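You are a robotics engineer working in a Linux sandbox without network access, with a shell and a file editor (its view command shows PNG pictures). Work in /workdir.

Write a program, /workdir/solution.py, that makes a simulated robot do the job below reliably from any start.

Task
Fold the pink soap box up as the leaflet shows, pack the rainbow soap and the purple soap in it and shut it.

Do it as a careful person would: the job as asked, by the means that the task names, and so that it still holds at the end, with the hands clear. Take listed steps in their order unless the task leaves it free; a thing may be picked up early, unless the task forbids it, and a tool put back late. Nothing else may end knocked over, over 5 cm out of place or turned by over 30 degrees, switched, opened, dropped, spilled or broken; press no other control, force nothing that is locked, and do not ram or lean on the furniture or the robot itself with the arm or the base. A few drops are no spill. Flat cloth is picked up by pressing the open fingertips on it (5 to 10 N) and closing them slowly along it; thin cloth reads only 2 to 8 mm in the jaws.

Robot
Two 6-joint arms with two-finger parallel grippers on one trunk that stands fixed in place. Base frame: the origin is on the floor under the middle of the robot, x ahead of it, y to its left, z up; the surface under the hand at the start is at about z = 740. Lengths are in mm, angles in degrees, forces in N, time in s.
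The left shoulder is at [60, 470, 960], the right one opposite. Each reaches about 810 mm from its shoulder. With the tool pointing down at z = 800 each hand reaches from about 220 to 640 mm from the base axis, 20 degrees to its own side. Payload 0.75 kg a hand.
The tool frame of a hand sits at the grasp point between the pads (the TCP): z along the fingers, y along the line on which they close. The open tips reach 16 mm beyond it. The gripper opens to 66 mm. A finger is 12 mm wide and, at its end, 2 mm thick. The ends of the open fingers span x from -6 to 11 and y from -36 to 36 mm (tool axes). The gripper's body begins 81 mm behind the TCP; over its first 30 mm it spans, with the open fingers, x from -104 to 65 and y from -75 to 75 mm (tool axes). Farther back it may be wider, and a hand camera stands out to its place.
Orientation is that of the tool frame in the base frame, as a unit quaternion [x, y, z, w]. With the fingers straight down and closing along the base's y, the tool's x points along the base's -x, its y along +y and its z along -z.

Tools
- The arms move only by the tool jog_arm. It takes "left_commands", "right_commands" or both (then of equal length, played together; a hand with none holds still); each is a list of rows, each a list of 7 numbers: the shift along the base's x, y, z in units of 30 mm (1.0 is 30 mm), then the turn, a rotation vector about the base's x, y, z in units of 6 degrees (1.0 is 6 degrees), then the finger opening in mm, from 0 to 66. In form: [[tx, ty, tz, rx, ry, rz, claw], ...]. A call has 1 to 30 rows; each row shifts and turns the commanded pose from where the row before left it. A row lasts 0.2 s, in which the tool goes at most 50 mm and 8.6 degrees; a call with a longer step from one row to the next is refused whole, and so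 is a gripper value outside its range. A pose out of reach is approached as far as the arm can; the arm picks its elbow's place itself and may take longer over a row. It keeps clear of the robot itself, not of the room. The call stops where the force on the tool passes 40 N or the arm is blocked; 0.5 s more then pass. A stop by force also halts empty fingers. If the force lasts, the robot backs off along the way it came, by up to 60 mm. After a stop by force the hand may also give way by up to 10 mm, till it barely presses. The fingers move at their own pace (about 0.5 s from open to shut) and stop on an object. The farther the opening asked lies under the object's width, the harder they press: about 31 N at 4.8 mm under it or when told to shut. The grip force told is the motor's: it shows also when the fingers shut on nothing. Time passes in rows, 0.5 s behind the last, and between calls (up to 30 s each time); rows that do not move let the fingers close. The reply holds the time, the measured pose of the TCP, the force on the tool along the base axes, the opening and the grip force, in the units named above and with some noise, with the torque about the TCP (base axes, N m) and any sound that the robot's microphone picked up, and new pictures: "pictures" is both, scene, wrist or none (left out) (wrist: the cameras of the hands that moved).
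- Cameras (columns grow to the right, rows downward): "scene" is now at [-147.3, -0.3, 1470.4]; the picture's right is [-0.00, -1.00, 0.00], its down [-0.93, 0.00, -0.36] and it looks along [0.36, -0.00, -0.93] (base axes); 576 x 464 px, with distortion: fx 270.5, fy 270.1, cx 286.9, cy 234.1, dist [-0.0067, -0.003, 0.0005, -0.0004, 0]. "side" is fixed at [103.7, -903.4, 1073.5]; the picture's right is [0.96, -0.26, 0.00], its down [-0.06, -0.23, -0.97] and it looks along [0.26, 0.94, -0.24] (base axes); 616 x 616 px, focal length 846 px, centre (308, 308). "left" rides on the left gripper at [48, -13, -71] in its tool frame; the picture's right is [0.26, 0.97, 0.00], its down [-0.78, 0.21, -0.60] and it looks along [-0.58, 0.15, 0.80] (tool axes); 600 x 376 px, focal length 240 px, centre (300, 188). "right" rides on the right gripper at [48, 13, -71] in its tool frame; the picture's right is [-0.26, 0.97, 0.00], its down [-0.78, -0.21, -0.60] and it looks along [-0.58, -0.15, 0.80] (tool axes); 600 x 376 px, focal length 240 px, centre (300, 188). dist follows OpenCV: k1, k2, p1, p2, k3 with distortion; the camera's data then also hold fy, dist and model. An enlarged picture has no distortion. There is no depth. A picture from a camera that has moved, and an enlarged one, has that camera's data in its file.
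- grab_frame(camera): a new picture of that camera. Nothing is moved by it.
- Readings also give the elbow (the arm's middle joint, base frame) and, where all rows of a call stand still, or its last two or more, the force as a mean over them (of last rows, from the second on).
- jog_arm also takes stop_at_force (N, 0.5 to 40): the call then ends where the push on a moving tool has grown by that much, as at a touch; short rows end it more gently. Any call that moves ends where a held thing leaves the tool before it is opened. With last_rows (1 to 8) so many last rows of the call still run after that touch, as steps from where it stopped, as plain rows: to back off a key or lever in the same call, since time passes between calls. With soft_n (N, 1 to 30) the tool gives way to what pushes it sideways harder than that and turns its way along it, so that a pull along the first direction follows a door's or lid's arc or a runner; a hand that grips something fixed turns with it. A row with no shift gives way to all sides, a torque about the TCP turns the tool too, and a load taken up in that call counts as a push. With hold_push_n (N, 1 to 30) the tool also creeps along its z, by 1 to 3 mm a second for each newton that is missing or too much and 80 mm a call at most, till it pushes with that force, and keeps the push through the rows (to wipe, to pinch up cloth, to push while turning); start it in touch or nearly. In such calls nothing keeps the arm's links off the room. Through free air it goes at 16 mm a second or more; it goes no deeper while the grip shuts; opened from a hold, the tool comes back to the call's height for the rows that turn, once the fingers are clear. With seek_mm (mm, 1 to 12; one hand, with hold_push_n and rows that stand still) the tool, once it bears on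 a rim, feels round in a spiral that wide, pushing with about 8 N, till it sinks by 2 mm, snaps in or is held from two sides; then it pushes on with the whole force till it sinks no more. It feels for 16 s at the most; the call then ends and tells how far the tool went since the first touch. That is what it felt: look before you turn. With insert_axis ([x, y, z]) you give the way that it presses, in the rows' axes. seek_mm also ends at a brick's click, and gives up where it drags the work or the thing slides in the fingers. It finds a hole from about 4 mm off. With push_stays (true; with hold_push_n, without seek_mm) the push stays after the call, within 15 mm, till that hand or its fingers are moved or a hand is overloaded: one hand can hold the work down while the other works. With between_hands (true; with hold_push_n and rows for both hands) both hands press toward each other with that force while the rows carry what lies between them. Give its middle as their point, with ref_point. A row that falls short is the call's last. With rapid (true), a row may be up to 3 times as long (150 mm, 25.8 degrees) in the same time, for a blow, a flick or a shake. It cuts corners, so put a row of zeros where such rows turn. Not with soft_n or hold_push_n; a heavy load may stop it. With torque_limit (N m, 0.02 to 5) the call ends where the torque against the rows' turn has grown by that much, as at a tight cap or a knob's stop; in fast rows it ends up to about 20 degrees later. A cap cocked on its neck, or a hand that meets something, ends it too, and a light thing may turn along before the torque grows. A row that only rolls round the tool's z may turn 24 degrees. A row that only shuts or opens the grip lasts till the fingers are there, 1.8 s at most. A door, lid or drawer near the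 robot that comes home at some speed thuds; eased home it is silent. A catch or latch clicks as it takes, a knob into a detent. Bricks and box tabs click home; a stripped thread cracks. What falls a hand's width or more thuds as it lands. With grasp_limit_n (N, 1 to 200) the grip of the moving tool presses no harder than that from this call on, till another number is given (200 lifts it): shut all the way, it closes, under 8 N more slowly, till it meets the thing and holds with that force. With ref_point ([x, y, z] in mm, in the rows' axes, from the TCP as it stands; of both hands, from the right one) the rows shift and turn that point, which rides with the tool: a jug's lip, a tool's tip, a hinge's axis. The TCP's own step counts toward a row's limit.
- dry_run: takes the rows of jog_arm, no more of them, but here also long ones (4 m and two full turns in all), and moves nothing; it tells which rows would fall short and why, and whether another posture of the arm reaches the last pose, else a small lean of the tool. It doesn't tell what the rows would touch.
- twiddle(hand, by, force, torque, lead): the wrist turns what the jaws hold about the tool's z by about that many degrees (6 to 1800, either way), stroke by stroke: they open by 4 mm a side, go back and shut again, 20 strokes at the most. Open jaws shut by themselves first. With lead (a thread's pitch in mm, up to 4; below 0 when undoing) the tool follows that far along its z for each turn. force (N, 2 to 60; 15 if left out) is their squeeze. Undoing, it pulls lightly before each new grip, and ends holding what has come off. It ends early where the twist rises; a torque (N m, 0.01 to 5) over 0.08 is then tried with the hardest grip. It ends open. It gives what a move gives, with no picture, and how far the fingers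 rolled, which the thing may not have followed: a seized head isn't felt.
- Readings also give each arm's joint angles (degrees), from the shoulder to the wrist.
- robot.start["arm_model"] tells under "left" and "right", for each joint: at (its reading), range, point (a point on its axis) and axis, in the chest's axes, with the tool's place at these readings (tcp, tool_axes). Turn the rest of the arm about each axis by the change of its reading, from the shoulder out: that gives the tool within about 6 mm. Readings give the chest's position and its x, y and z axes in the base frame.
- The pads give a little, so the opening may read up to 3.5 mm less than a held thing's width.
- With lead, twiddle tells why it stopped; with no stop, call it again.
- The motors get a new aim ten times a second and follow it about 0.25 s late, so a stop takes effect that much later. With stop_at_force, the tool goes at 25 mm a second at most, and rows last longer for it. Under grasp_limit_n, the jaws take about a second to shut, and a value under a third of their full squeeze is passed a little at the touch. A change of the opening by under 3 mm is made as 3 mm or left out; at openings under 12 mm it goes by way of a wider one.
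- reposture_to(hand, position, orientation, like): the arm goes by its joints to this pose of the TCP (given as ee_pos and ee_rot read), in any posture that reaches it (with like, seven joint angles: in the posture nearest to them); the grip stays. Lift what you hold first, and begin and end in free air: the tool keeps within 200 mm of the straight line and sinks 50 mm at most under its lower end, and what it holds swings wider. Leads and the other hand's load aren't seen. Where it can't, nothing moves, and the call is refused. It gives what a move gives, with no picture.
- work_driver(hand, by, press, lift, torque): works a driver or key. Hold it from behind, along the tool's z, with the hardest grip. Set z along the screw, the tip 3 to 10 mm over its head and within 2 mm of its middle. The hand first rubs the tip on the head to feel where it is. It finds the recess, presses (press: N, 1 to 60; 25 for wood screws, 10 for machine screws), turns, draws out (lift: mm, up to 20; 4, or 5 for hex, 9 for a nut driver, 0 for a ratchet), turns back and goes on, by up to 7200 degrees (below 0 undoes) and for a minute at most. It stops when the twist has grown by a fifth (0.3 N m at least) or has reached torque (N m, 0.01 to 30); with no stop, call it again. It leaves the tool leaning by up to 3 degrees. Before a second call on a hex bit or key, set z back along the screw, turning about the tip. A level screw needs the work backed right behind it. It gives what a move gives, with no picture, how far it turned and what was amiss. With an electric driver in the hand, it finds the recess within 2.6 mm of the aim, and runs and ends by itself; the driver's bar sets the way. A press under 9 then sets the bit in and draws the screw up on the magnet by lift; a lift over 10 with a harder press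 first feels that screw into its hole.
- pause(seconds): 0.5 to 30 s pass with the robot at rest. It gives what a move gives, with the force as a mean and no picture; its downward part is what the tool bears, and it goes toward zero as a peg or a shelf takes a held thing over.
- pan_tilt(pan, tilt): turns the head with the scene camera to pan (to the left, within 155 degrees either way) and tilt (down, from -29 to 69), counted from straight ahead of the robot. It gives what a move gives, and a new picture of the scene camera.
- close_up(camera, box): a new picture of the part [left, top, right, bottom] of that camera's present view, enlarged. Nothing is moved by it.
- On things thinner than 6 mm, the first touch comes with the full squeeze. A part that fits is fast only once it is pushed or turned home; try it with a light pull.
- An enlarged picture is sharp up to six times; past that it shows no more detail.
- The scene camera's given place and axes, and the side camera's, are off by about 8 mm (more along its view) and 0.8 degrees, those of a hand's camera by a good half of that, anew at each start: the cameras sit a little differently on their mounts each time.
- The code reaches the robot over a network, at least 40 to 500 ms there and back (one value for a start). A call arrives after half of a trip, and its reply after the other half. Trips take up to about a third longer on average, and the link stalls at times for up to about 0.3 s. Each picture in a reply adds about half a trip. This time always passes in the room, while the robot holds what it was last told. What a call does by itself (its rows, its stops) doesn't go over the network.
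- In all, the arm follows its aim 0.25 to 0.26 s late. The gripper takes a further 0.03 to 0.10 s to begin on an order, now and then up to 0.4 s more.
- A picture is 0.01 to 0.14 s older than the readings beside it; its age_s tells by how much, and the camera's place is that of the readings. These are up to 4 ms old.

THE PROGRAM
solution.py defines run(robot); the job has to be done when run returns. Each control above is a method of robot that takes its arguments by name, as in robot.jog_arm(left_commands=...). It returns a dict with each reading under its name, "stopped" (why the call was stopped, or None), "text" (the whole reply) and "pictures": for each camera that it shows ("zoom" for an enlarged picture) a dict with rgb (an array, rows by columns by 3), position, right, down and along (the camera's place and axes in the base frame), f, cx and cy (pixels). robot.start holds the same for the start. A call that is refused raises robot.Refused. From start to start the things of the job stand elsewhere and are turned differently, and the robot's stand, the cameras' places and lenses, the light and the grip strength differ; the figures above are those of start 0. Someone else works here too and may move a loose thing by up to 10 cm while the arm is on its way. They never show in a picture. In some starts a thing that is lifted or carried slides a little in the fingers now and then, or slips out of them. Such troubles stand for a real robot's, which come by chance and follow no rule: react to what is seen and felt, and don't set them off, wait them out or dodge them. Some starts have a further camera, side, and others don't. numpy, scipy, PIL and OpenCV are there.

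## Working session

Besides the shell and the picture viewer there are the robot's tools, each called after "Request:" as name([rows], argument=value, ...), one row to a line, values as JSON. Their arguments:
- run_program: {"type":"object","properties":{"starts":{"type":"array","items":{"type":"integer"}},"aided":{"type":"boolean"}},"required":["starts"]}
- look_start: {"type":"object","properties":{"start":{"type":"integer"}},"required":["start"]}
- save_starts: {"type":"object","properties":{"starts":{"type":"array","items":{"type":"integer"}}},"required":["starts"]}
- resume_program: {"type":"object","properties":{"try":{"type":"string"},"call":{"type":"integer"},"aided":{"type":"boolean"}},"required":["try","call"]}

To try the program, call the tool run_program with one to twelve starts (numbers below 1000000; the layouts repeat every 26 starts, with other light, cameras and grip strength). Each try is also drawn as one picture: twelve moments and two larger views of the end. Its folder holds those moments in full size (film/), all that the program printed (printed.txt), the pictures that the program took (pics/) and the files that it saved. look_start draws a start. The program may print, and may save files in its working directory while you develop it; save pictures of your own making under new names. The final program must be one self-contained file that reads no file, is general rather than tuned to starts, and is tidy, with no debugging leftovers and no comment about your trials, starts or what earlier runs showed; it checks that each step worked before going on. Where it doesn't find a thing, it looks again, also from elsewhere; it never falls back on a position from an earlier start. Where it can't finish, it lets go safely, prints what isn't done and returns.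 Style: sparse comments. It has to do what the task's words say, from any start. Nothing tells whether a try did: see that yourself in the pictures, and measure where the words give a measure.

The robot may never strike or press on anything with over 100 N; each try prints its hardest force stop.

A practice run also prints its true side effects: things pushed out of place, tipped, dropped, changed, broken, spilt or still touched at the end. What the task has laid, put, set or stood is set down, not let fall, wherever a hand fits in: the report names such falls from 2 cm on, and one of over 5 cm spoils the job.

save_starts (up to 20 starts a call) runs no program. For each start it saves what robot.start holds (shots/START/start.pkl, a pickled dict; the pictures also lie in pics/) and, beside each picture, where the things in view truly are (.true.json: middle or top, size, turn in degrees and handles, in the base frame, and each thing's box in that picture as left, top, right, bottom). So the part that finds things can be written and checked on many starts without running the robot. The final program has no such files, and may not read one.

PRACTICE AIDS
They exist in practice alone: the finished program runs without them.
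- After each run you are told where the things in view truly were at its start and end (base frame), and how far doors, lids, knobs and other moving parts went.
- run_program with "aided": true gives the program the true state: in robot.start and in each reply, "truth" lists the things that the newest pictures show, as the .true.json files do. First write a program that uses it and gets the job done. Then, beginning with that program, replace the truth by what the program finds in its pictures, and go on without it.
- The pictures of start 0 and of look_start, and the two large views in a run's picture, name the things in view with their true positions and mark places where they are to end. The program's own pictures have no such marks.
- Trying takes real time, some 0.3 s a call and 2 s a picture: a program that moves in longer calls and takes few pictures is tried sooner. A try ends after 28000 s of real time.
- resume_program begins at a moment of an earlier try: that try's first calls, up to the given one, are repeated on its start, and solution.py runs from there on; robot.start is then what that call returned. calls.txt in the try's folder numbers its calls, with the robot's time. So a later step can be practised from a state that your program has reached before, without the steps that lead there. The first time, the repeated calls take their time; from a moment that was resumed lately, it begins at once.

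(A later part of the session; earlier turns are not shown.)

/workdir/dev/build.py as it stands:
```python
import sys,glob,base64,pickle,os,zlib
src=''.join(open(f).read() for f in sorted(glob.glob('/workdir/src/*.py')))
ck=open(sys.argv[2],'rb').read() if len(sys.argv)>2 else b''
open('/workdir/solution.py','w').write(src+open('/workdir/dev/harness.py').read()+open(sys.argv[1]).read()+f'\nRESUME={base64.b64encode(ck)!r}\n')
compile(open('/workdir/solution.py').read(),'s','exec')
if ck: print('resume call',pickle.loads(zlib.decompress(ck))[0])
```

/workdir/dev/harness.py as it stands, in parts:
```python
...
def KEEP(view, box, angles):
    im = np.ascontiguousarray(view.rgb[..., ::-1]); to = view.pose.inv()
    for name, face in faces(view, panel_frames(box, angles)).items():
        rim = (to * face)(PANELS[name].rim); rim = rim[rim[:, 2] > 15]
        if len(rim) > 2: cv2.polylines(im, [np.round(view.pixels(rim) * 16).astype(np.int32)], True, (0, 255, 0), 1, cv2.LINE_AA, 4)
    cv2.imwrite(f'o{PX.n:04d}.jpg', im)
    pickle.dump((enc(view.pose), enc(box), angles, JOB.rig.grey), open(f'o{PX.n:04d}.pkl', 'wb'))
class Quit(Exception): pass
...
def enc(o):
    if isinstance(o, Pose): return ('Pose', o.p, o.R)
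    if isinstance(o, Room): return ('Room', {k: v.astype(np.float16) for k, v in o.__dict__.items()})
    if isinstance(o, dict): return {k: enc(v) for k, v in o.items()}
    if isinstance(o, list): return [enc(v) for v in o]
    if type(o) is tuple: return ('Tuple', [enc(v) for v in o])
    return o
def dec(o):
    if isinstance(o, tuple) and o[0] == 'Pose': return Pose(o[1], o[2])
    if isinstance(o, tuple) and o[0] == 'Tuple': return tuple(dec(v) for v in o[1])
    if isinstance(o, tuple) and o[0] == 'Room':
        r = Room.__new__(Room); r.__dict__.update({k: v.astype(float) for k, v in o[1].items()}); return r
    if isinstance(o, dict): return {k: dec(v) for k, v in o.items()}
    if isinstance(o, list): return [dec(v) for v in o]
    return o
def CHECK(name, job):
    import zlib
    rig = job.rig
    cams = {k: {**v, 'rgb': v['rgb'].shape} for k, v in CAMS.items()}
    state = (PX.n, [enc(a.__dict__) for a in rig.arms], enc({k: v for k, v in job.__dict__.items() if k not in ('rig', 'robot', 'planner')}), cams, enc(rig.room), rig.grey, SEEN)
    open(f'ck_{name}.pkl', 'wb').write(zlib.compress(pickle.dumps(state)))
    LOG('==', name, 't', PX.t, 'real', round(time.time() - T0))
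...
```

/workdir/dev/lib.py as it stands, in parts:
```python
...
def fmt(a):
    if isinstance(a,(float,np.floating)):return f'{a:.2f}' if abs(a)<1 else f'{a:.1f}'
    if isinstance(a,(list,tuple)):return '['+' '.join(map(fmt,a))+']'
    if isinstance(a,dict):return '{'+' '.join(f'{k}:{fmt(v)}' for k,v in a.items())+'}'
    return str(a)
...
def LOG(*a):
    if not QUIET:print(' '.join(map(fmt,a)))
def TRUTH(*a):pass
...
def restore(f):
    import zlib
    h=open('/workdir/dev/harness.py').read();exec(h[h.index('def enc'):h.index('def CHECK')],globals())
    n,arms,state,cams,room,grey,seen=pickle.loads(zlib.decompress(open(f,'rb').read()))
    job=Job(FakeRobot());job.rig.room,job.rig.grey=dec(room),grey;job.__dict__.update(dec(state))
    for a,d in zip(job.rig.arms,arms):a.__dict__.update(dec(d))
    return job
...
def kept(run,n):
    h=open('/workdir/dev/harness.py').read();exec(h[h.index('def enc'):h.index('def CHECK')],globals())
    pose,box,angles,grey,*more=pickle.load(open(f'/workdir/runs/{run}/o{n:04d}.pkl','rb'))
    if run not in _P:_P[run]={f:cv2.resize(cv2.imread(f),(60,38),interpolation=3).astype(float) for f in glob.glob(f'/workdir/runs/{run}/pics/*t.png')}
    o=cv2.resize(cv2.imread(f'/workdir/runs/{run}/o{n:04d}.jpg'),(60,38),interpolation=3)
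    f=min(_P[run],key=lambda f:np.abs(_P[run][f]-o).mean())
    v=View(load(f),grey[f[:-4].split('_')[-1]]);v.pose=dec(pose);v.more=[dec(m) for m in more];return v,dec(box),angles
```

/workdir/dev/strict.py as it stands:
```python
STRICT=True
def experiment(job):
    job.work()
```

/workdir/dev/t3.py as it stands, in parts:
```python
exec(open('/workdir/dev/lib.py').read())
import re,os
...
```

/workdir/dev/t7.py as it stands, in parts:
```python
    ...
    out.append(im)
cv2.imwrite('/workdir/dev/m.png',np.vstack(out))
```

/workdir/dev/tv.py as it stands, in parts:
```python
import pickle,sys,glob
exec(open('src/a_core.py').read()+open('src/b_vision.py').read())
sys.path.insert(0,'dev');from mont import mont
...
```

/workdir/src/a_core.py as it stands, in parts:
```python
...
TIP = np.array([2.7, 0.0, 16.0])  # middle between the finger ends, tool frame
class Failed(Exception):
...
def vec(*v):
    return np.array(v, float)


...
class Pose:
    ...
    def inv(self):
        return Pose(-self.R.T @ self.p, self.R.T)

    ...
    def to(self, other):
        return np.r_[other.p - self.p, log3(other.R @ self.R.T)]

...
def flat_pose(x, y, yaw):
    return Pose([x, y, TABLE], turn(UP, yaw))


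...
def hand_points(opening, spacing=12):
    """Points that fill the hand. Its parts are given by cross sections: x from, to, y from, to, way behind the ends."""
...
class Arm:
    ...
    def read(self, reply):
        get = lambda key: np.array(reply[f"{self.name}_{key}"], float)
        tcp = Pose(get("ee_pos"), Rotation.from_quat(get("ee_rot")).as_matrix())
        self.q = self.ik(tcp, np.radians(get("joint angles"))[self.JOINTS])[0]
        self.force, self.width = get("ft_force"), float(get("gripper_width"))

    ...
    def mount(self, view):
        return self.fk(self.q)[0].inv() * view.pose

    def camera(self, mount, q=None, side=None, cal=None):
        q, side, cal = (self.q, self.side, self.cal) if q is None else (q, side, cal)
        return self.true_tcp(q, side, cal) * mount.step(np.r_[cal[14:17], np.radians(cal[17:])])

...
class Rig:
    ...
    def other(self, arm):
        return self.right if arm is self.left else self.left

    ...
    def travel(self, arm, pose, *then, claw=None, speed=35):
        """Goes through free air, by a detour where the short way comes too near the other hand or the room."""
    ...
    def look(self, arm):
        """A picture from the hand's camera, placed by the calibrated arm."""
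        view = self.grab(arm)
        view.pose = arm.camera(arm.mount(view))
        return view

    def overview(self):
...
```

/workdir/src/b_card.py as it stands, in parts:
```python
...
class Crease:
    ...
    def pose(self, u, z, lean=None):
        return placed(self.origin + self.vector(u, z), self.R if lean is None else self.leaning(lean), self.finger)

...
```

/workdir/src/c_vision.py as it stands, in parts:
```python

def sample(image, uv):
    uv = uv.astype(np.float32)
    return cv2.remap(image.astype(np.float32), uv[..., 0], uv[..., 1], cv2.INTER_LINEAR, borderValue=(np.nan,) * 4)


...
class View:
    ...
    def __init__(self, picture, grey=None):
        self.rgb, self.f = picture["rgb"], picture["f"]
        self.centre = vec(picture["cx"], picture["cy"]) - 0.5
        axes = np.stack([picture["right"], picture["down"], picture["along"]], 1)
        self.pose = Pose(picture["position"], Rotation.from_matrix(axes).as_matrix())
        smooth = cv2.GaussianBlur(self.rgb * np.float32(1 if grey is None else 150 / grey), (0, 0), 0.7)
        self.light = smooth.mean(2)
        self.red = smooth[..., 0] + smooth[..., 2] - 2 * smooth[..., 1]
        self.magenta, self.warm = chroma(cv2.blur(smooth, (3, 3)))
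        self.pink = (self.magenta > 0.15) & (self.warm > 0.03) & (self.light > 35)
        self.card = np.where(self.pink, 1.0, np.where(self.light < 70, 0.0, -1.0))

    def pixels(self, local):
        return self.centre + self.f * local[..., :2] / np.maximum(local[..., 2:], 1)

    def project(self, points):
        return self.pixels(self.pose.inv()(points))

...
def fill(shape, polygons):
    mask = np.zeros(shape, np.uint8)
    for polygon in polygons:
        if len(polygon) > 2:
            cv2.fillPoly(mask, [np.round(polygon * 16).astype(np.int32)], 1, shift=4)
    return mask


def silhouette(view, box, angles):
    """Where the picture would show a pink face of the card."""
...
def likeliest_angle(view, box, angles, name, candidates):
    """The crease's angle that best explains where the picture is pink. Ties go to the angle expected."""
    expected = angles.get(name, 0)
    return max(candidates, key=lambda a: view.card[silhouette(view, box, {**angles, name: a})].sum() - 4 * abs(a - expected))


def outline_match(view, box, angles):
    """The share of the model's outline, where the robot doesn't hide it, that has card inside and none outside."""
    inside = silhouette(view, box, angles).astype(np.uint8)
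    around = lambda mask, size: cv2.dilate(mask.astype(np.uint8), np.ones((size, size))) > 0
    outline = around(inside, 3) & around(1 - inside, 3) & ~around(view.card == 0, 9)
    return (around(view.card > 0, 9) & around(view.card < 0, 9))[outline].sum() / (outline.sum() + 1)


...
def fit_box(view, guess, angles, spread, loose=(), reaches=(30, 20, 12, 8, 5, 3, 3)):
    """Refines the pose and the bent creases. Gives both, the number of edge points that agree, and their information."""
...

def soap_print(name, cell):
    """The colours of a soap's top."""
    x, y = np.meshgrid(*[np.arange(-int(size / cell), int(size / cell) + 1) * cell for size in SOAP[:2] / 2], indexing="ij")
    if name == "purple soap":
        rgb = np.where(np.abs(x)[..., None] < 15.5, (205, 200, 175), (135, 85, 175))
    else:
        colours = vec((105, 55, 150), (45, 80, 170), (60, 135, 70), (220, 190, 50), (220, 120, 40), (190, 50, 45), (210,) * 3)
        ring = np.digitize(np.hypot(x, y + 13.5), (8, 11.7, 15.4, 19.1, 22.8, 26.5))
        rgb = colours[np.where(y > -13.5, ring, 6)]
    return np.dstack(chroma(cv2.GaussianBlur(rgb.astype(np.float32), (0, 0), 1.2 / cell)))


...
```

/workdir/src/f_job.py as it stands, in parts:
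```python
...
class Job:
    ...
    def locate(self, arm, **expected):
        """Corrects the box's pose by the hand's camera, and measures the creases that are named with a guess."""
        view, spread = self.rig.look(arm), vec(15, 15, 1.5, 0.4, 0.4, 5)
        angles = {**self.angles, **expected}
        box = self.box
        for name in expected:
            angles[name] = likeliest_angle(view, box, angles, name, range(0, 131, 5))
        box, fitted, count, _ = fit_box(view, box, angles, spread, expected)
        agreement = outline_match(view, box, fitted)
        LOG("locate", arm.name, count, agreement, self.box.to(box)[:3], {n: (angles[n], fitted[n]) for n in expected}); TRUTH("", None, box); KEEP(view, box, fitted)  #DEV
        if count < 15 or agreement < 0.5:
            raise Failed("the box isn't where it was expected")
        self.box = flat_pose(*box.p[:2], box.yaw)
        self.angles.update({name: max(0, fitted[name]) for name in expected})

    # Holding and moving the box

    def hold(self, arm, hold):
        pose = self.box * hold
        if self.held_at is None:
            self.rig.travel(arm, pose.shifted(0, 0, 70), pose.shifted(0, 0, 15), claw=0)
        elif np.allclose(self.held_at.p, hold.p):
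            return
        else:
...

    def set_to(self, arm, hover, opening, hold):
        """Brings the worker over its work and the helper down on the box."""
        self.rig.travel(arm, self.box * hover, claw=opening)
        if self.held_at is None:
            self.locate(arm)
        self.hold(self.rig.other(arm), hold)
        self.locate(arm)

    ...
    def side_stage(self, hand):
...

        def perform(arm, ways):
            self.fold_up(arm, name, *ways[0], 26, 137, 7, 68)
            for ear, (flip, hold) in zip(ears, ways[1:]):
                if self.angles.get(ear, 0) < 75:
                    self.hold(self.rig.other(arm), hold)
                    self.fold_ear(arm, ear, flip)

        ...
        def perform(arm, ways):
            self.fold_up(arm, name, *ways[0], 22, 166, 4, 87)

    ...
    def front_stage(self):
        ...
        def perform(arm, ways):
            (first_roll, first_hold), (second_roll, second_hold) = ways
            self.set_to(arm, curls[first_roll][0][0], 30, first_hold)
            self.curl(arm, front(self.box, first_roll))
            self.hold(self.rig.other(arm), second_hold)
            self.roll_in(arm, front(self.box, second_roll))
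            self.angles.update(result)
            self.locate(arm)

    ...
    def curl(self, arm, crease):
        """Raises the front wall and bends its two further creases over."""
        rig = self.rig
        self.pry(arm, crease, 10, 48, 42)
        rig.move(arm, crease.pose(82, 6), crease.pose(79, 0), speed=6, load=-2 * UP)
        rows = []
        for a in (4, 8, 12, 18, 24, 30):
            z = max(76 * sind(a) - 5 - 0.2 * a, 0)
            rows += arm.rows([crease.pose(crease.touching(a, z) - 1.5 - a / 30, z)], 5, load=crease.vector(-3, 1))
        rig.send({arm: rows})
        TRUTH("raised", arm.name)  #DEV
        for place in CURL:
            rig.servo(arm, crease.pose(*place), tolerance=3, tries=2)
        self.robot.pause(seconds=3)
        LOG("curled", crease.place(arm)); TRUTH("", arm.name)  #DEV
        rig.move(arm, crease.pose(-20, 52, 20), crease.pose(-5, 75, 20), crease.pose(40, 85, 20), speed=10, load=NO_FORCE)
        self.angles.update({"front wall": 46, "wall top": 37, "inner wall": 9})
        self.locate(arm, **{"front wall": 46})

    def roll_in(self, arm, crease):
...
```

```bash
cd /workdir; cat > dev/t4.py <<'E'
exec(open('/workdir/dev/lib.py').read())
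ims=[]
for a in sys.argv[1:]:
    run,n=a.split('/');view,box,angles=kept(run,int(n))
    inside = silhouette(view, box, angles).astype(np.uint8)
    around = lambda mask, size: cv2.dilate(mask.astype(np.uint8), np.ones((size, size))) > 0
    outline = around(inside, 3) & around(1 - inside, 3) & ~around(view.card == 0, 9)
    good=around(view.card > 0, 9) & around(view.card < 0, 9)
    im=view.rgb[...,::-1].copy();im[outline&good]=(0,255,0);im[outline&~good]=(255,0,0)
    cv2.putText(im,f'{a[4:]} {outline_match(view,box,angles):.2f}',(3,15),0,.5,(0,255,255))
    k=np.dstack([view.card*100+127]*3).astype(np.uint8)
    ims.append(np.vstack([im,k]))
cv2.imwrite('/workdir/dev/m.png',np.hstack(ims))
E
python3 dev/t4.py 063_start10/154 063_start9/149 063_start25/98
```

```text
(no output)
```

View /workdir/dev/m.png

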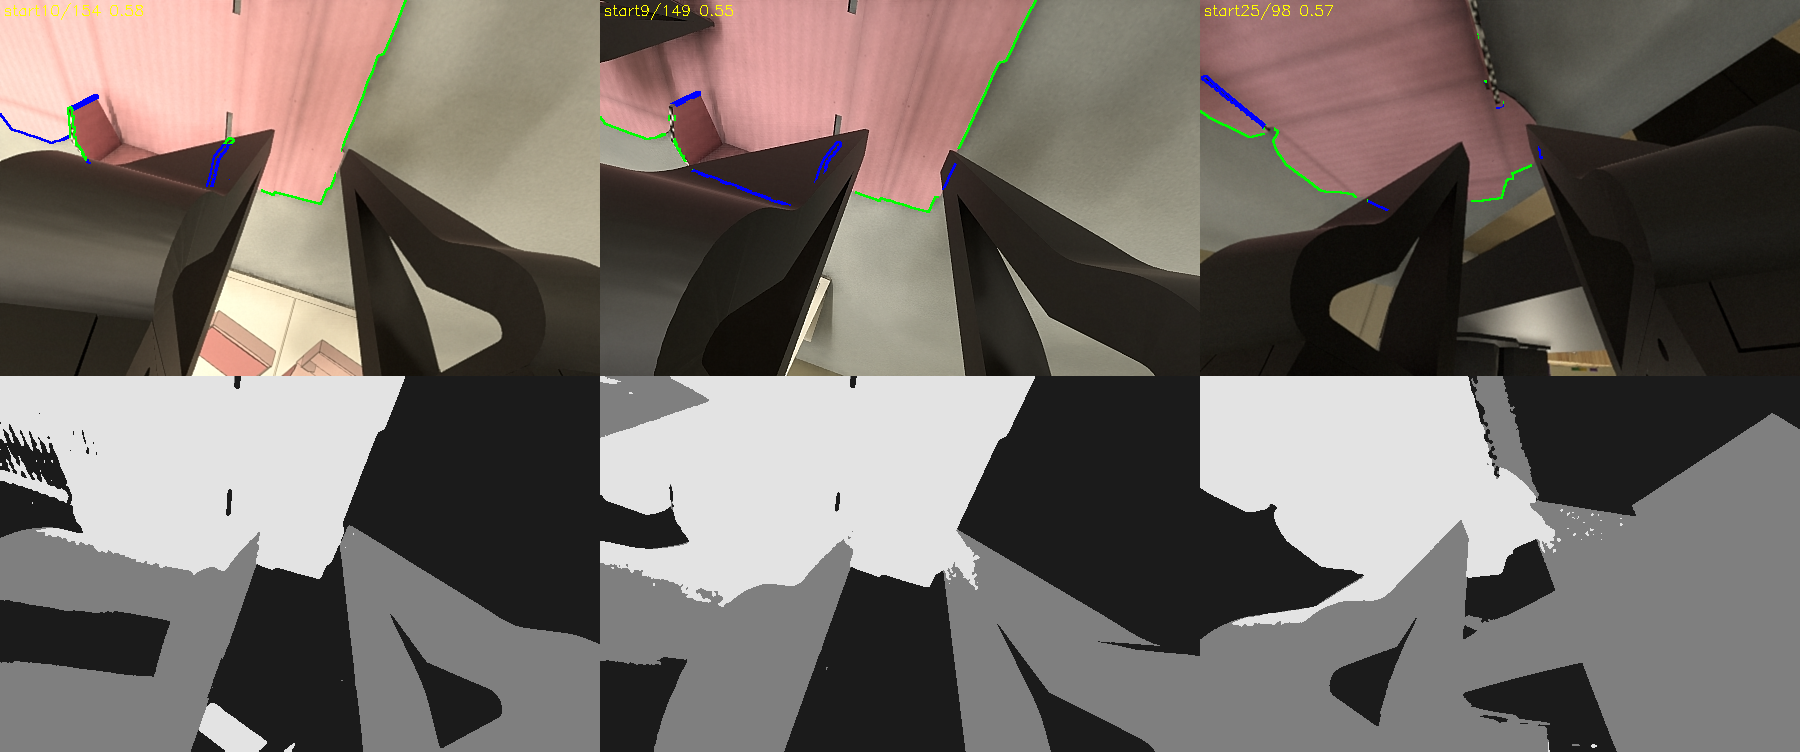

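```bash
cd /workdir; cat > dev/t5.py <<'E'
exec(open('/workdir/dev/lib.py').read())
ims=[]
for a,(x,y) in (('063_start10/154',(0,60)),('063_start10/189',(220,20)),('063_start25/204',(220,20)),('063_start9/182',(220,20))):
    run,n=a.split('/');view,box,angles=kept(run,int(n))
    im=view.rgb[y:y+130,x:x+150,::-1];m=np.dstack([np.clip(view.magenta*400+60,0,255)]*3).astype(np.uint8)[y:y+130,x:x+150]
    ims.append(cv2.resize(np.vstack([im,m]),None,fx=3,fy=3,interpolation=cv2.INTER_CUBIC))
cv2.imwrite('/workdir/dev/m.png',np.hstack(ims))
import re
for run in ('063_start10','063_start25','063_start9'):
  for f in sorted(glob.glob(f'/workdir/runs/{run}/o*.pkl'))[::3]:
    v,b,a=kept(run,int(f[-8:-4]));s=silhouette(v,b,a).astype(np.uint8)
    i=(cv2.erode(s,np.ones((9,9)))>0)&(v.light>70);o=(cv2.dilate(s,np.ones((41,41)))>0)&~(cv2.dilate(s,np.ones((11,11)))>0)&(v.light>70)
    print(run[4:],f[-8:-4],'in',(100*np.percentile(v.magenta[i],[2,10,50])).round(),'out',(100*np.percentile(v.magenta[o],[50,90,98])).round(),'warm in',(100*np.percentile(v.warm[i],[2,50])).round(),'out',(100*np.percentile(v.warm[o],[50,98])).round())
E
python3 dev/t5.py
```

```text
start10 0042 in [25. 28. 31.] out [-2. -2. -1.] warm in [12. 19.] out [1. 5.]
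start10 0070 in [-0. 31. 33.] out [-3. -1. -0.] warm in [ 5. 21.] out [2. 6.]
start10 0096 in [25. 26. 28.] out [-2. -1. -1.] warm in [11. 15.] out [0. 7.]
start10 0122 in [29. 31. 36.] out [-0.  1.  4.] warm in [13. 22.] out [0. 6.]
start10 0147 in [29. 30. 34.] out [0. 1. 3.] warm in [14. 20.] out [-0.  5.]
start10 0157 in [27. 28. 32.] out [-2. -2. -0.] warm in [14. 22.] out [1. 7.]
start25 0040 in [34. 35. 36.] out [-1.  0.  1.] warm in [22. 26.] out [0. 3.]
start25 0063 in [34. 36. 37.] out [-1.  0.  1.] warm in [21. 23.] out [1. 5.]
start25 0098 in [36. 37. 38.] out [-2. -0.  1.] warm in [21. 23.] out [ 3. 40.]
start25 0116 in [34. 35. 36.] out [-1.  0.  1.] warm in [22. 24.] out [2. 6.]
start25 0143 in [35. 35. 36.] out [-0.  1.  1.] warm in [22. 23.] out [-0.  6.]
start25 0167 in [20. 35. 37.] out [-0.  1.  3.] warm in [12. 24.] out [0. 4.]
start25 0204 in [14. 36. 38.] out [ 0. 34. 35.] warm in [ 9. 23.] out [ 1. 43.]
start9 0041 in [34. 35. 36.] out [-1. -0.  1.] warm in [20. 22.] out [0. 4.]
start9 0068 in [ 5. 35. 36.] out [-1.  0.  1.] warm in [ 2. 22.] out [-1.  4.]
start9 0091 in [33. 35. 36.] out [0. 1. 2.] warm in [19. 22.] out [-0.  3.]
start9 0115 in [33. 37. 38.] out [0. 2. 5.] warm in [20. 24.] out [-0.  9.]
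start9 0139 in [ 2. 33. 37.] out [0. 3. 5.] warm in [-1. 22.] out [-0.  6.]
start9 0149 in [35. 36. 37.] out [-1.  1. 27.] warm in [21. 24.] out [ 1. 25.]
```

View /workdir/dev/m.png

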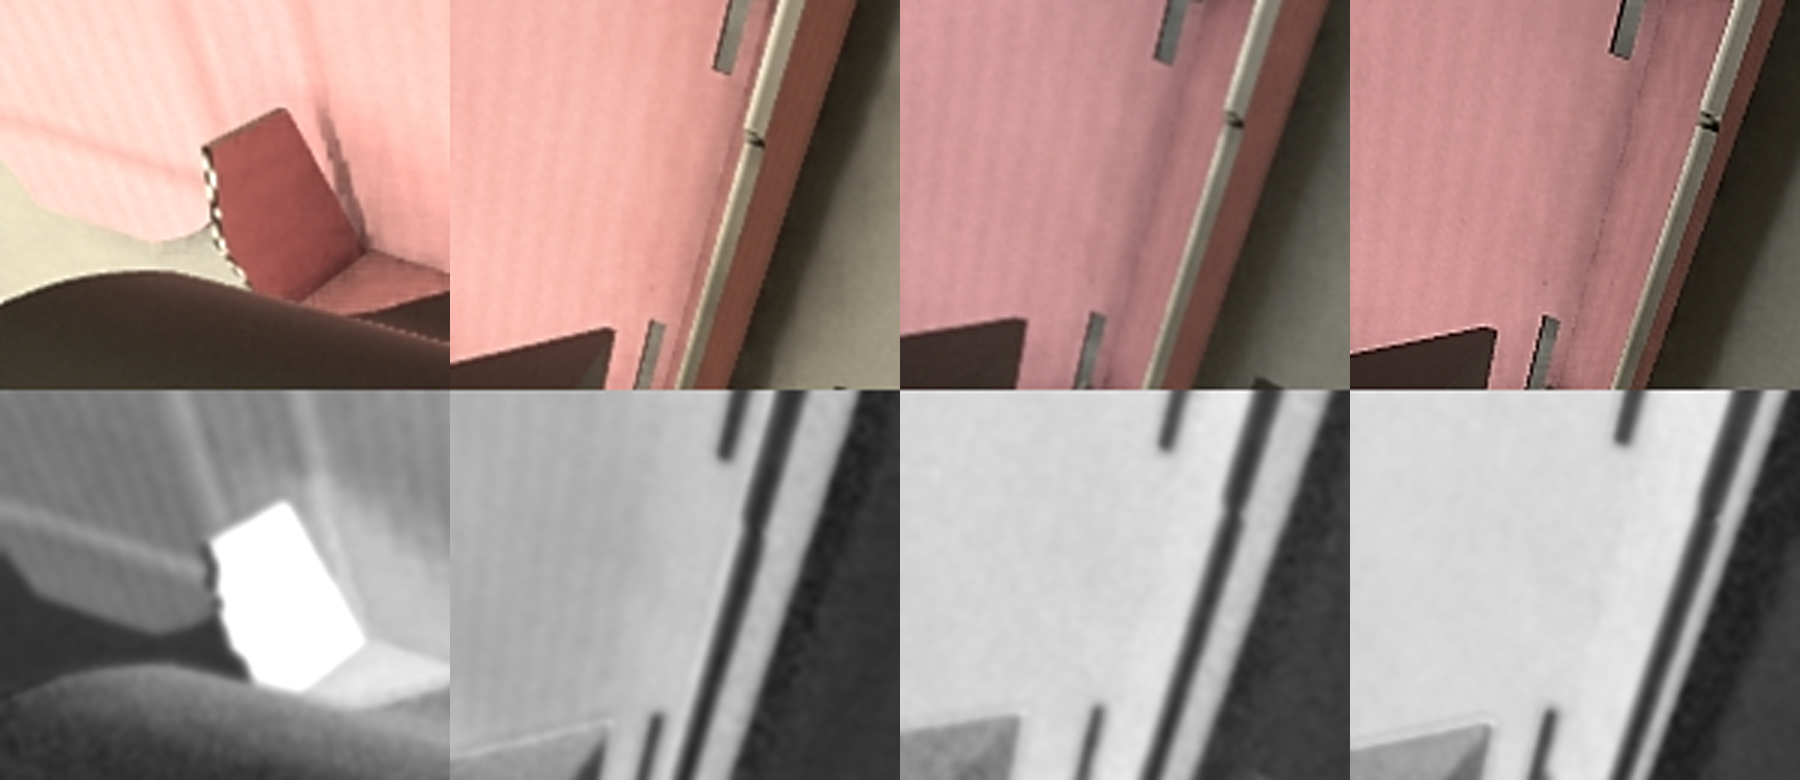

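```bash
cd /workdir; python3 - <<'E'
p='src/c_vision.py'; s=open(p).read()
s=s.replace('''        self.pink = (self.magenta > 0.15) & (self.warm > 0.03) & (self.light > 35)
''','''        least = np.interp(self.rgb[..., 0], (225, 250), (0.15, 0.06))  # overexposed card is paler
        self.pink = (self.magenta > least) & (self.warm > 0.03) & (self.light > 35)
''')
s=s.replace('''    def pixels(self, local):
''','''    def hide_fingers(self, hand, opening):
        points = hand_points(round(opening), 999)
        fingers = [self.project(hand(points[(points[:, 2] > -60) & (points[:, 1] * s >= 0)])) for s in (1, -1)]
        hidden = fill(self.light.shape, [cv2.convexHull(finger.astype(np.float32)) for finger in fingers]) > 0
        self.light[hidden] = self.pink[hidden] = self.card[hidden] = 0

    def pixels(self, local):
''')
s=s.replace('''    inside = silhouette(view, box, angles).astype(np.uint8)
    around = lambda mask, size: cv2.dilate(mask.astype(np.uint8), np.ones((size, size))) > 0
    outline = around(inside, 3) & around(1 - inside, 3) & ~around(view.card == 0, 9)
''','''    around = lambda mask, size: cv2.dilate(mask.astype(np.uint8), np.ones((size, size))) > 0
    outside = around(~around(silhouette(view, box, angles), 5), 5)
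    outline = around(outside, 3) & around(~outside, 3) & ~around(view.card == 0, 9)
''')
open(p,'w').write(s)
p='src/a_core.py'; s=open(p).read()
s=s.replace('''        view.pose = arm.camera(arm.mount(view))
        return view''','''        view.pose = arm.camera(arm.mount(view))
        view.hide_fingers(arm.pose, arm.width)
        return view''')
open(p,'w').write(s)
E
cat > dev/t4.py <<'E'
exec(open('/workdir/dev/lib.py').read())
ims=[]
for a,w,s in (('063_start10/154',30,-1),('063_start9/149',30,-1),('063_start25/98',26,1),('063_start10/42',40,-1),('063_start10/100',40,1),('063_start10/96',30,-1)):
    run,n=a.split('/');view,box,angles=kept(run,int(n))
    R=np.array([[0.26*-s,.97,0],[-.78,.21*-s,-.6],[-.58,.15*-s,.8]]).T
    hand=view.pose*Pose([48,13*s,-71],Rotation.from_matrix(R).as_matrix()).inv()*Pose(TIP)
    view.hide_fingers(hand,w)
    im=view.rgb[...,::-1].copy();im[view.light==0,0]=200
    ims.append(im)
cv2.imwrite('/workdir/dev/m.png',np.vstack([np.hstack(ims[:3]),np.hstack(ims[3:])]))
E
python3 dev/t4.py
```

```text
(no output)
```

View /workdir/dev/m.png

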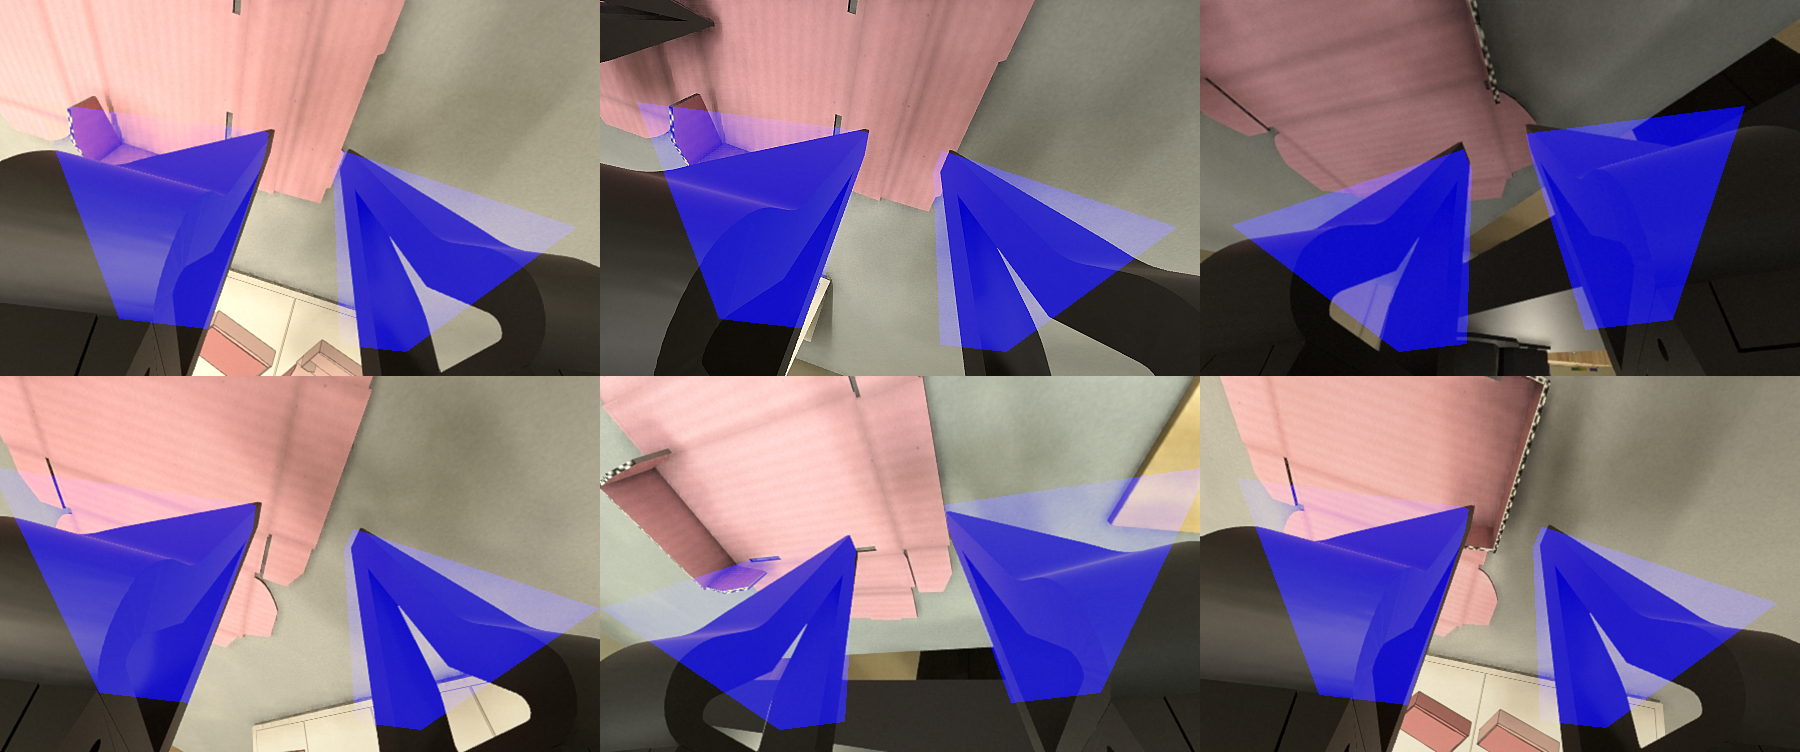

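```bash
cd /workdir; python3 - <<'E'
p='src/c_vision.py'; s=open(p).read()
a=s.index('    def hide_fingers'); b=s.index('    def pixels')
s=s[:a]+'''    def hide_fingers(self, hand, opening):
        """The fingers mirror the card's colour."""
        points = hand_points(round(opening), 999)
        points = points[(points[:, 2] > -90) & (points[:, 0] < 29) & (np.abs(points[:, 1]) < 70)]
        hulls = [cv2.convexHull(self.project(hand(points[points[:, 1] * s >= 0])).astype(np.float32)) for s in (1, -1)]
        hidden = (cv2.dilate(fill(self.light.shape, hulls), np.ones((9, 9))) > 0) & (self.light < 85)
        self.light[hidden] = self.pink[hidden] = self.card[hidden] = 0

'''+s[b:]
s=s.replace('''def soap_print(''','''def track_box(view, box, angles, loose):
    """Fits the box from near and from farther off. Gives pose and creases, or None if neither fit explains the picture."""
    for name in loose:
        angles = {**angles, name: likeliest_angle(view, box, angles, name, range(0, 131, 5))}
    fits = []
    for spread, reaches, favour in ((vec(5, 5, 1.5, 0.4, 0.4, 1.5), (10, 7, 5, 3, 3), 1.25),
                                    (vec(15, 15, 1.5, 0.4, 0.4, 5), (30, 20, 12, 8, 5, 3, 3), 1)):
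        found, bent, count, _ = fit_box(view, box, angles, spread, loose, reaches)
        agreement = outline_match(view, found, bent)
        if count >= 15 and agreement > 0.55:
            fits.append((favour * agreement * count, found, bent))
        FITS.append((count, agreement))  #DEV
    return max(fits, key=lambda fit: fit[0])[1:] if fits else None


def soap_print(''')
s=s.replace("def sample(","FITS = []  #DEV\ndef sample(",1)
open(p,'w').write(s)
p='src/f_job.py'; s=open(p).read()
a=s.index('        view, spread = self.rig.look(arm)'); b=s.index('    # Holding and moving')
s=s[:a]+'''        view = self.rig.look(arm)
        found = track_box(view, self.box, {**self.angles, **expected}, expected)
        box, angles = found or (self.box, {**self.angles, **expected}); LOG("locate", arm.name, FITS[-2:], self.box.to(box)[:3], {n: angles[n] for n in expected}); TRUTH("", None, box); KEEP(view, box, angles)  #DEV
        if found is None:
            raise Failed("the box isn't where it was expected")
        box, angles = found
        self.box = flat_pose(*box.p[:2], box.yaw)
        self.angles.update({name: max(0, angles[name]) for name in expected})

'''+s[b:]
open(p,'w').write(s)
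p='dev/harness.py'; s=open(p).read()
s=s.replace("angles, JOB.rig.grey), open","angles, JOB.rig.grey, enc(JOB.box), JOB.angles, {a.name: (a.pose.p, a.pose.R, a.width) for a in JOB.rig.arms}), open")
open(p,'w').write(s)
p='dev/lib.py'; s=open(p).read()
s=s.replace("v.more=[dec(m) for m in more];return","""v.more=[dec(m) for m in more];nm=f[:-4].split('_')[-1]
    if len(more)>2: p,R,w=more[2][nm];hand=Pose(p,R)
    else:
        s=-1 if nm=='left' else 1;R=np.array([[0.26*-s,.97,0],[-.78,.21*-s,-.6],[-.58,.15*-s,.8]]).T
        hand,w=v.pose*Pose([48,13*s,-71],Rotation.from_matrix(R).as_matrix()).inv()*Pose(TIP),32
    v.hide_fingers(hand,w)
    return""")
open(p,'w').write(s)
E
cat > dev/t3.py <<'E'
exec(open('/workdir/dev/lib.py').read())
rng=np.random.default_rng(0)
import collections
stat=collections.defaultdict(collections.Counter);ags=[]
for run in sys.argv[1:]:
    for f in sorted(glob.glob(f'/workdir/runs/{run}/o*.pkl')):
        n=int(f[-8:-4]);v,box,ang=kept(run,n)
        r=track_box(v,box,ang,())
        if not r: print(run,n,'none',FITS[-2:]);continue
        ref=r[0];ags.append(max(FITS[-2:])[1])
        for d in (3,6,10,20,40,80):
            a=rng.uniform(0,6.3);g=flat_pose(ref.p[0]+d*np.cos(a),ref.p[1]+d*np.sin(a),ref.yaw+rng.normal()*d/6)
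            r=track_box(v,g,ang,())
            e=r and np.linalg.norm((r[0].p-ref.p)[:2])
            stat[d]['none' if r is None else 'ok' if e<2 else 'off' if e<5 else 'BAD']+=1
            if r and e>=2: print(run[4:],n,d,round(e,1),fmt(FITS[-2:]))
print(np.percentile(ags,[0,5,25,50])*100);print(dict(stat))
E
python3 dev/t3.py 063_start10 063_start25 063_start9
```

```text
start10 127 20 4.8 [[28 0.45] [83 1.00]]
start25 113 20 4.4 [[73 1.00] [90 0.99]]
start25 116 40 2.5 [[0 0.07] [59 0.98]]
start25 163 20 4.9 [[145 0.86] [148 0.98]]
start25 167 10 3.7 [[132 0.93] [138 0.98]]
start25 167 20 3.7 [[132 0.87] [138 0.98]]
start25 167 40 2.5 [[26 0.25] [140 0.93]]
start25 204 3 14.0 [[36 0.63] [62 0.92]]
start25 204 6 14.0 [[90 0.63] [100 0.95]]
start25 204 10 13.7 [[90 0.48] [176 0.98]]
start25 204 20 11.4 [[12 0.26] [34 0.65]]
start25 204 40 13.8 [[11 0.11] [131 0.98]]
start9 63 80 75.3 [[13 0.25] [27 0.56]]
start9 129 20 2.9 [[86 1.00] [96 1.00]]
start9 139 40 2.2 [[0 0.05] [120 0.82]]
start9 182 10 7.5 [[149 0.95] [106 0.62]]
start9 182 40 7.5 [[0 0.06] [146 0.95]]
[57.5 72.8 97.9 99.7]
{3: Counter({'ok': 52, 'BAD': 1}), 6: Counter({'ok': 52, 'BAD': 1}), 10: Counter({'ok': 50, 'BAD': 2, 'off': 1}), 20: Counter({'ok': 47, 'off': 5, 'BAD': 1}), 40: Counter({'ok': 25, 'none': 23, 'off': 3, 'BAD': 2}), 80: Counter({'none': 52, 'BAD': 1})}
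```

```bash
cd /workdir; sed -i 's/agreement > 0.55/agreement > 0.68/' src/c_vision.py; cat > dev/t6.py <<'E'
exec(open('/workdir/dev/lib.py').read())
for run,n0,n in (('063_start10',157,189),('063_start25',172,204),('063_start9',149,182)):
    _,b0,a0=kept(run,n0);v,_,_=kept(run,n)
    for ex in ({'front wall':46,'wall top':37},{'front wall':46}):
        t=time.time();r=track_box(v,b0,{**a0,'wall top':37,'inner wall':2,**ex},ex)
        print(fmt(FITS[-2:]),r and (r[0].p-b0.p),r and fmt({k:r[1][k] for k in ex}),round(time.time()-t,1))
E
python3 dev/t6.py; for s in 10 25 9; do sed -n '/do front/,$p' runs/063_start$s/log.txt | cut -c1-170; done
```

```text
[[168 0.97] [171 0.96]] [ 1.9 -3.7  1. ] {front wall:56.6 wall top:26.4} 0.7
[[147 0.95] [167 0.93]] [-0.4 -0.6  1.9] {front wall:61.9} 0.5
[[180 0.99] [178 0.99]] [ 2.1 -3.6 -1.2] {front wall:45.3 wall top:38.6} 0.9
[[178 0.98] [68 0.54]] [ 2.  -3.4 -1.1] {front wall:45.7} 0.5
[[143 0.96] [97 0.34]] [ 1.8 -4.1 -0.4] {front wall:48.4 wall top:34.9} 0.7
[[151 0.96] [94 0.64]] [ 2.  -4.3 -0.6] {front wall:48.1} 0.5
#151 do front wall [423.3  87.6 178.3] 0.07 left [[-90 [0.0 47.0 -90.0 36.0 0.60]] [-90 [0.0 68.0 -90.0 36.0 0.60]]]
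#154 locate left 53 0.78 [-1.9 -2.3 -0.1] {} |  err [-1.5  4.3 -0.6]
#157 locate left 75 0.99 [-0.3 -0.1 -0.1] {} |  err [-1.8  4.2 -0.7]
#160 pressed [-2.9  0.8] | 
#168 pried [-10.9  29.8] 32.1 |  {IW:13.5 WT:16.4 FW:12.0}
#173 raised {IW:9.9 WT:13.8 FW:9.4}
#186 curled [-26.3  45.4] |  {IW:7.3 WT:56.7 FW:99.6 LFE:131 RFE:131 LS:71.2 RS:71.4} at [424.  79. 179.   0.]
#189 locate left 159 0.84 [ 5.  -7.7 -1.2] {front wall:[55 50.5]} |  {IW:1.5 WT:30.4 FW:56.6 LFE:84.8 RFE:84.6} err [ 2.2 -1.5 -0.4]
#195 [[57 36] [29 56]] -0.25 -0.48 -0.81 [0.32 1] | 
#197 [[42 36] [14 56]] 1.5 0.64 -0.81 [0.60 0] |  {FW:70.8}
#200 [[28 33] [0 55]] -0.93 0.03 0.89 [1.7 1] |  {WT:34.4 FW:86.3 LFE:90.7 RFE:90.6}
#202 [[16 29] [-12 51]] 0.81 -0.02 0.49 [2.0 0] |  {WT:40.8 IW:3.2 FW:95.6 LFE:108 RFE:108}
#206 [[7 24] [-21 44]] -1.0 1.4 0.69 [3.4 2] |  {WT:55.1 IW:7.7 FW:101 LFE:133 RFE:134 LS:70.3}
#210 [[5 22] [-23 37]] -0.65 4.5 0.14 [20.0 2] |  {WT:58.1 IW:9.6 FW:103 LFE:145 RFE:146 LS:72.2}
#214 [[3 20] [-23 30]] -2.3 11.6 0.04 [26.3 2] |  {WT:59.6 LFE:150 RFE:148}
#217 STOP stopped in row 1 (left hand): the held thing left the tool; the commanded pose is now the measured one
#218 [[2 17] [-21 23]] -2.0 10.7 1.2 [0.0 2] |  {WT:96.2 BW:2.0 IW:4.3 FW:99.7 LFE:163 LS:65.2 RFE:163} at [426.  79. 178.   2.]
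#220 STOP stopped in row 4 (left hand): the held thing left the tool; the commanded pose is now the measured one
#222 [[2 12] [-20 16]] -1.9 9.6 0.54 [18.7 2] |  {WT:114 FW:102 BW:0.10 LFE:169 LS:69.8 RFE:169 RS:69.3} at [425.  78. 177.   0.]
#224 STOP stopped in row 4 (left hand): the held thing left the tool; the commanded pose is now the measured one
#226 [[2 9] [-19 11]] -1.3 6.5 0.30 [15.2 2] |  {WT:138 IW:6.7 FW:83.8 LFE:164 RFE:164} at [426.  73. 179.   0.]
#228 rock -7 0 17.6 0 |  {WT:143 FW:81.8 IW:5.7 BW:5.5 LFE:163 RFE:162} at [430.  71. 178.   6.]
#230 rock -6 7 15.3 0 |  {WT:148 FW:75.7 LFE:160 RFE:159}
#232 rock -5 14 12.8 0 |  {WT:153 FW:69.4 IW:4.1 BW:4.5 LFE:156 RFE:156} at [431.  69. 178.   5.]
#234 rock -4 7 13.2 0 |  {WT:154 IW:2.5 BW:7.3} at [433.  68. 178.   7.]
#236 rock -3.5 0 14.7 0 |  {BW:8.7} at [433.  67. 177.   9.]
#238 rock -3.5 10 12.4 0 |  {BW:5.7} at [432.  68. 178.   6.]
#240 rock -3.5 0 14.5 0 |  {WT:155 BW:6.9 IW:1.0} at [434.  66. 178.   7.]
#242 rock -3.5 10 11.8 0 |  {BW:4.6} at [432.  67. 178.   5.]
#244 rock -3.5 0 13.4 0 |  {WT:157 BW:5.9 IW:-0.50} at [434.  65. 178.   6.]
#246 rock -3.5 10 10.9 0 |  {BW:3.9} at [432.  65. 178.   4.]
#248 rock -3.5 0 12.8 0 |  {WT:158 BW:5.1 IW:-2.1} at [434.  63. 178.   5.]
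#250 TROUBLE the tabs didn't click |  {BW:0.30 WT:153 IW:3.9} at [434.  63. 178.   0.]
#251 end t 503 real 535
#167 do front wall [422.7  77.6 178.7] 0.08 left [[-90 [0.0 47.0 -90.0 36.0 0.60]] [-90 [0.0 68.0 -90.0 36.0 0.60]]]
#169 locate left 53 0.81 [-1.2  0.5  0.3] {} |  err [ 2.4  0.1 -0.4]
#172 locate left 52 0.89 [0.6 0.5 0.2] {} |  err [ 2.   0.6 -0.3] at [ 420.   78. -180.    0.]
#175 pressed [-2.1  0.1] |  at [420.  78. 180.   0.]
#183 pried [-12.8  32.3] 32.1 |  {IW:13.8 WT:24.3 FW:10.6}
#188 raised {IW:9.7} at [421.  76. 179.   0.]
#201 curled [-26.4  46.4] |  {IW:13.5 WT:75.0 FW:80.8 LFE:100 RFE:94.6 LS:79.9 RS:81.4}
#204 locate left 55 0.92 [  0.7 -17.4  -3.7] {front wall:[50 38.8]} |  {IW:1.4 WT:42.6 FW:45.5 LS:76.5 RS:80.4 LFE:86.3 RFE:85.7} err [  1.7 -14.8   2.7]
#209 [[57 36] [29 56]] 1.4 -0.70 -1.5 [1.2 0] | 
#211 [[42 36] [14 56]] -0.27 1.1 -1.5 [1.3 0] |  {FW:48.3}
#215 [[28 33] [0 55]] 4.2 1.5 0.09 [14.8 2] |  {IW:-0.30 WT:109 FW:38.5}
#217 STOP stopped in row 5 (left hand): the force on the tool passed its limit at 40 N (the readings are from after the 
#217 TROUBLE stopped in row 5 (left hand): the force on the tool passed its limit at 40 N (the readings are from after the stop); the commanded pose is now the measured o
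#218 end t 546 real 552
#143 do front wall [ 418.    77.6 -179.5] 0.07 left [[-90 [0.0 47.0 -90.0 36.0 0.60]] [-90 [0.0 68.0 -90.0 36.0 0.60]]]
#146 locate left 79 0.76 [-0.2  6.  -1.6] {} |  err [ 4.9 -2.4 -1.2]
#149 locate left 76 0.74 [ 0.4  0.6 -1.7] {} |  err [ 5.3 -1.8 -1.3]
#152 pressed [-3.3 -2.2] | 
#160 pried [-14.1  30.9] 32.1 |  {IW:13.5 WT:20.8 FW:13.7}
#165 raised {IW:10.5 WT:19.3 FW:11.3} at [414.  85. 180.   0.]
#179 curled [-23.8  44.8] |  {IW:13.5 WT:66.9 FW:87.0 LFE:96.8 RFE:96.8 RS:80.4}
#182 locate left 100 0.70 [ 5.8 -7.6 -3.9] {front wall:[40 54.6]} |  {IW:1.4 WT:36.7 FW:48.2 LFE:84.9 RFE:84.6} err [10.1 -7.4 -1.5]
#189 [[57 36] [29 56]] -0.02 0.84 -1.8 [2.1 2] |  {FW:37.3}
#191 [[42 36] [14 56]] -0.58 0.11 -1.8 [1.1 0] | 
#195 [[28 33] [0 55]] 2.1 -0.27 0.19 [2.5 2] |  {FW:45.5}
#199 [[16 29] [-12 51]] 5.5 2.1 -0.11 [21.6 2] |  {IW:-1.5 WT:106}
#201 STOP stopped in row 5 (left hand): the force on the tool passed its limit at 44 N (the readings are from after the 
#201 TROUBLE stopped in row 5 (left hand): the force on the tool passed its limit at 44 N (the readings are from after the stop); the commanded pose is now the measured o
#202 end t 438 real 445
```

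```bash
cd /workdir; python3 - <<'E'
p='src/f_job.py'; s=open(p).read()
old=s[s.index('            self.set_to(arm, curls[first_roll][0][0], 30, first_hold)'):s.index('            self.hold(self.rig.other(arm), second_hold)')]
new='''            self.set_to(arm, curls[first_roll][0][0], 30, first_hold, *curled)
            for _ in range(2):
                if self.angles.get("front wall", 0) < 30 or self.angles["wall top"] < 20:
                    self.curl(arm, front(self.box, first_roll))
            if self.angles["front wall"] < 30:
                raise Failed("the front wall doesn't stay up")
            self.ways = arm.name, ways; CHECK("curled", self)  #DEV
'''
s=s.replace(old,new)
s=s.replace('''        def perform(arm, ways):
            (first_roll, first_hold), (second_roll, second_hold) = ways
''','''        def perform(arm, ways):
            (first_roll, first_hold), (second_roll, second_hold) = ways
            curled = [name for name in ("front wall", "wall top") if name in self.angles]
''')
s=s.replace('''    def set_to(self, arm, hover, opening, hold):
        """Brings the worker over its work and the helper down on the box."""
        self.rig.travel(arm, self.box * hover, claw=opening)
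        if self.held_at is None:
            self.locate(arm)
''','''    def set_to(self, arm, hover, opening, hold, *unsure):
        """Brings the worker over its work and the helper down on the box."""
        self.rig.travel(arm, self.box * hover, claw=opening)
        if self.held_at is None:
            self.locate(arm, **{name: self.angles[name] for name in unsure})
''')
s=s.replace('''        self.angles.update({"front wall": 46, "wall top": 37, "inner wall": 9})
        self.locate(arm, **{"front wall": 46})
''','''        self.angles.update({"front wall": 48, "wall top": 36, "inner wall": 2})
        self.locate(arm, **{"front wall": 48, "wall top": 36})
''')
open(p,'w').write(s)
E
python3 dev/build.py dev/strict.py
```

```text
(no output)
```

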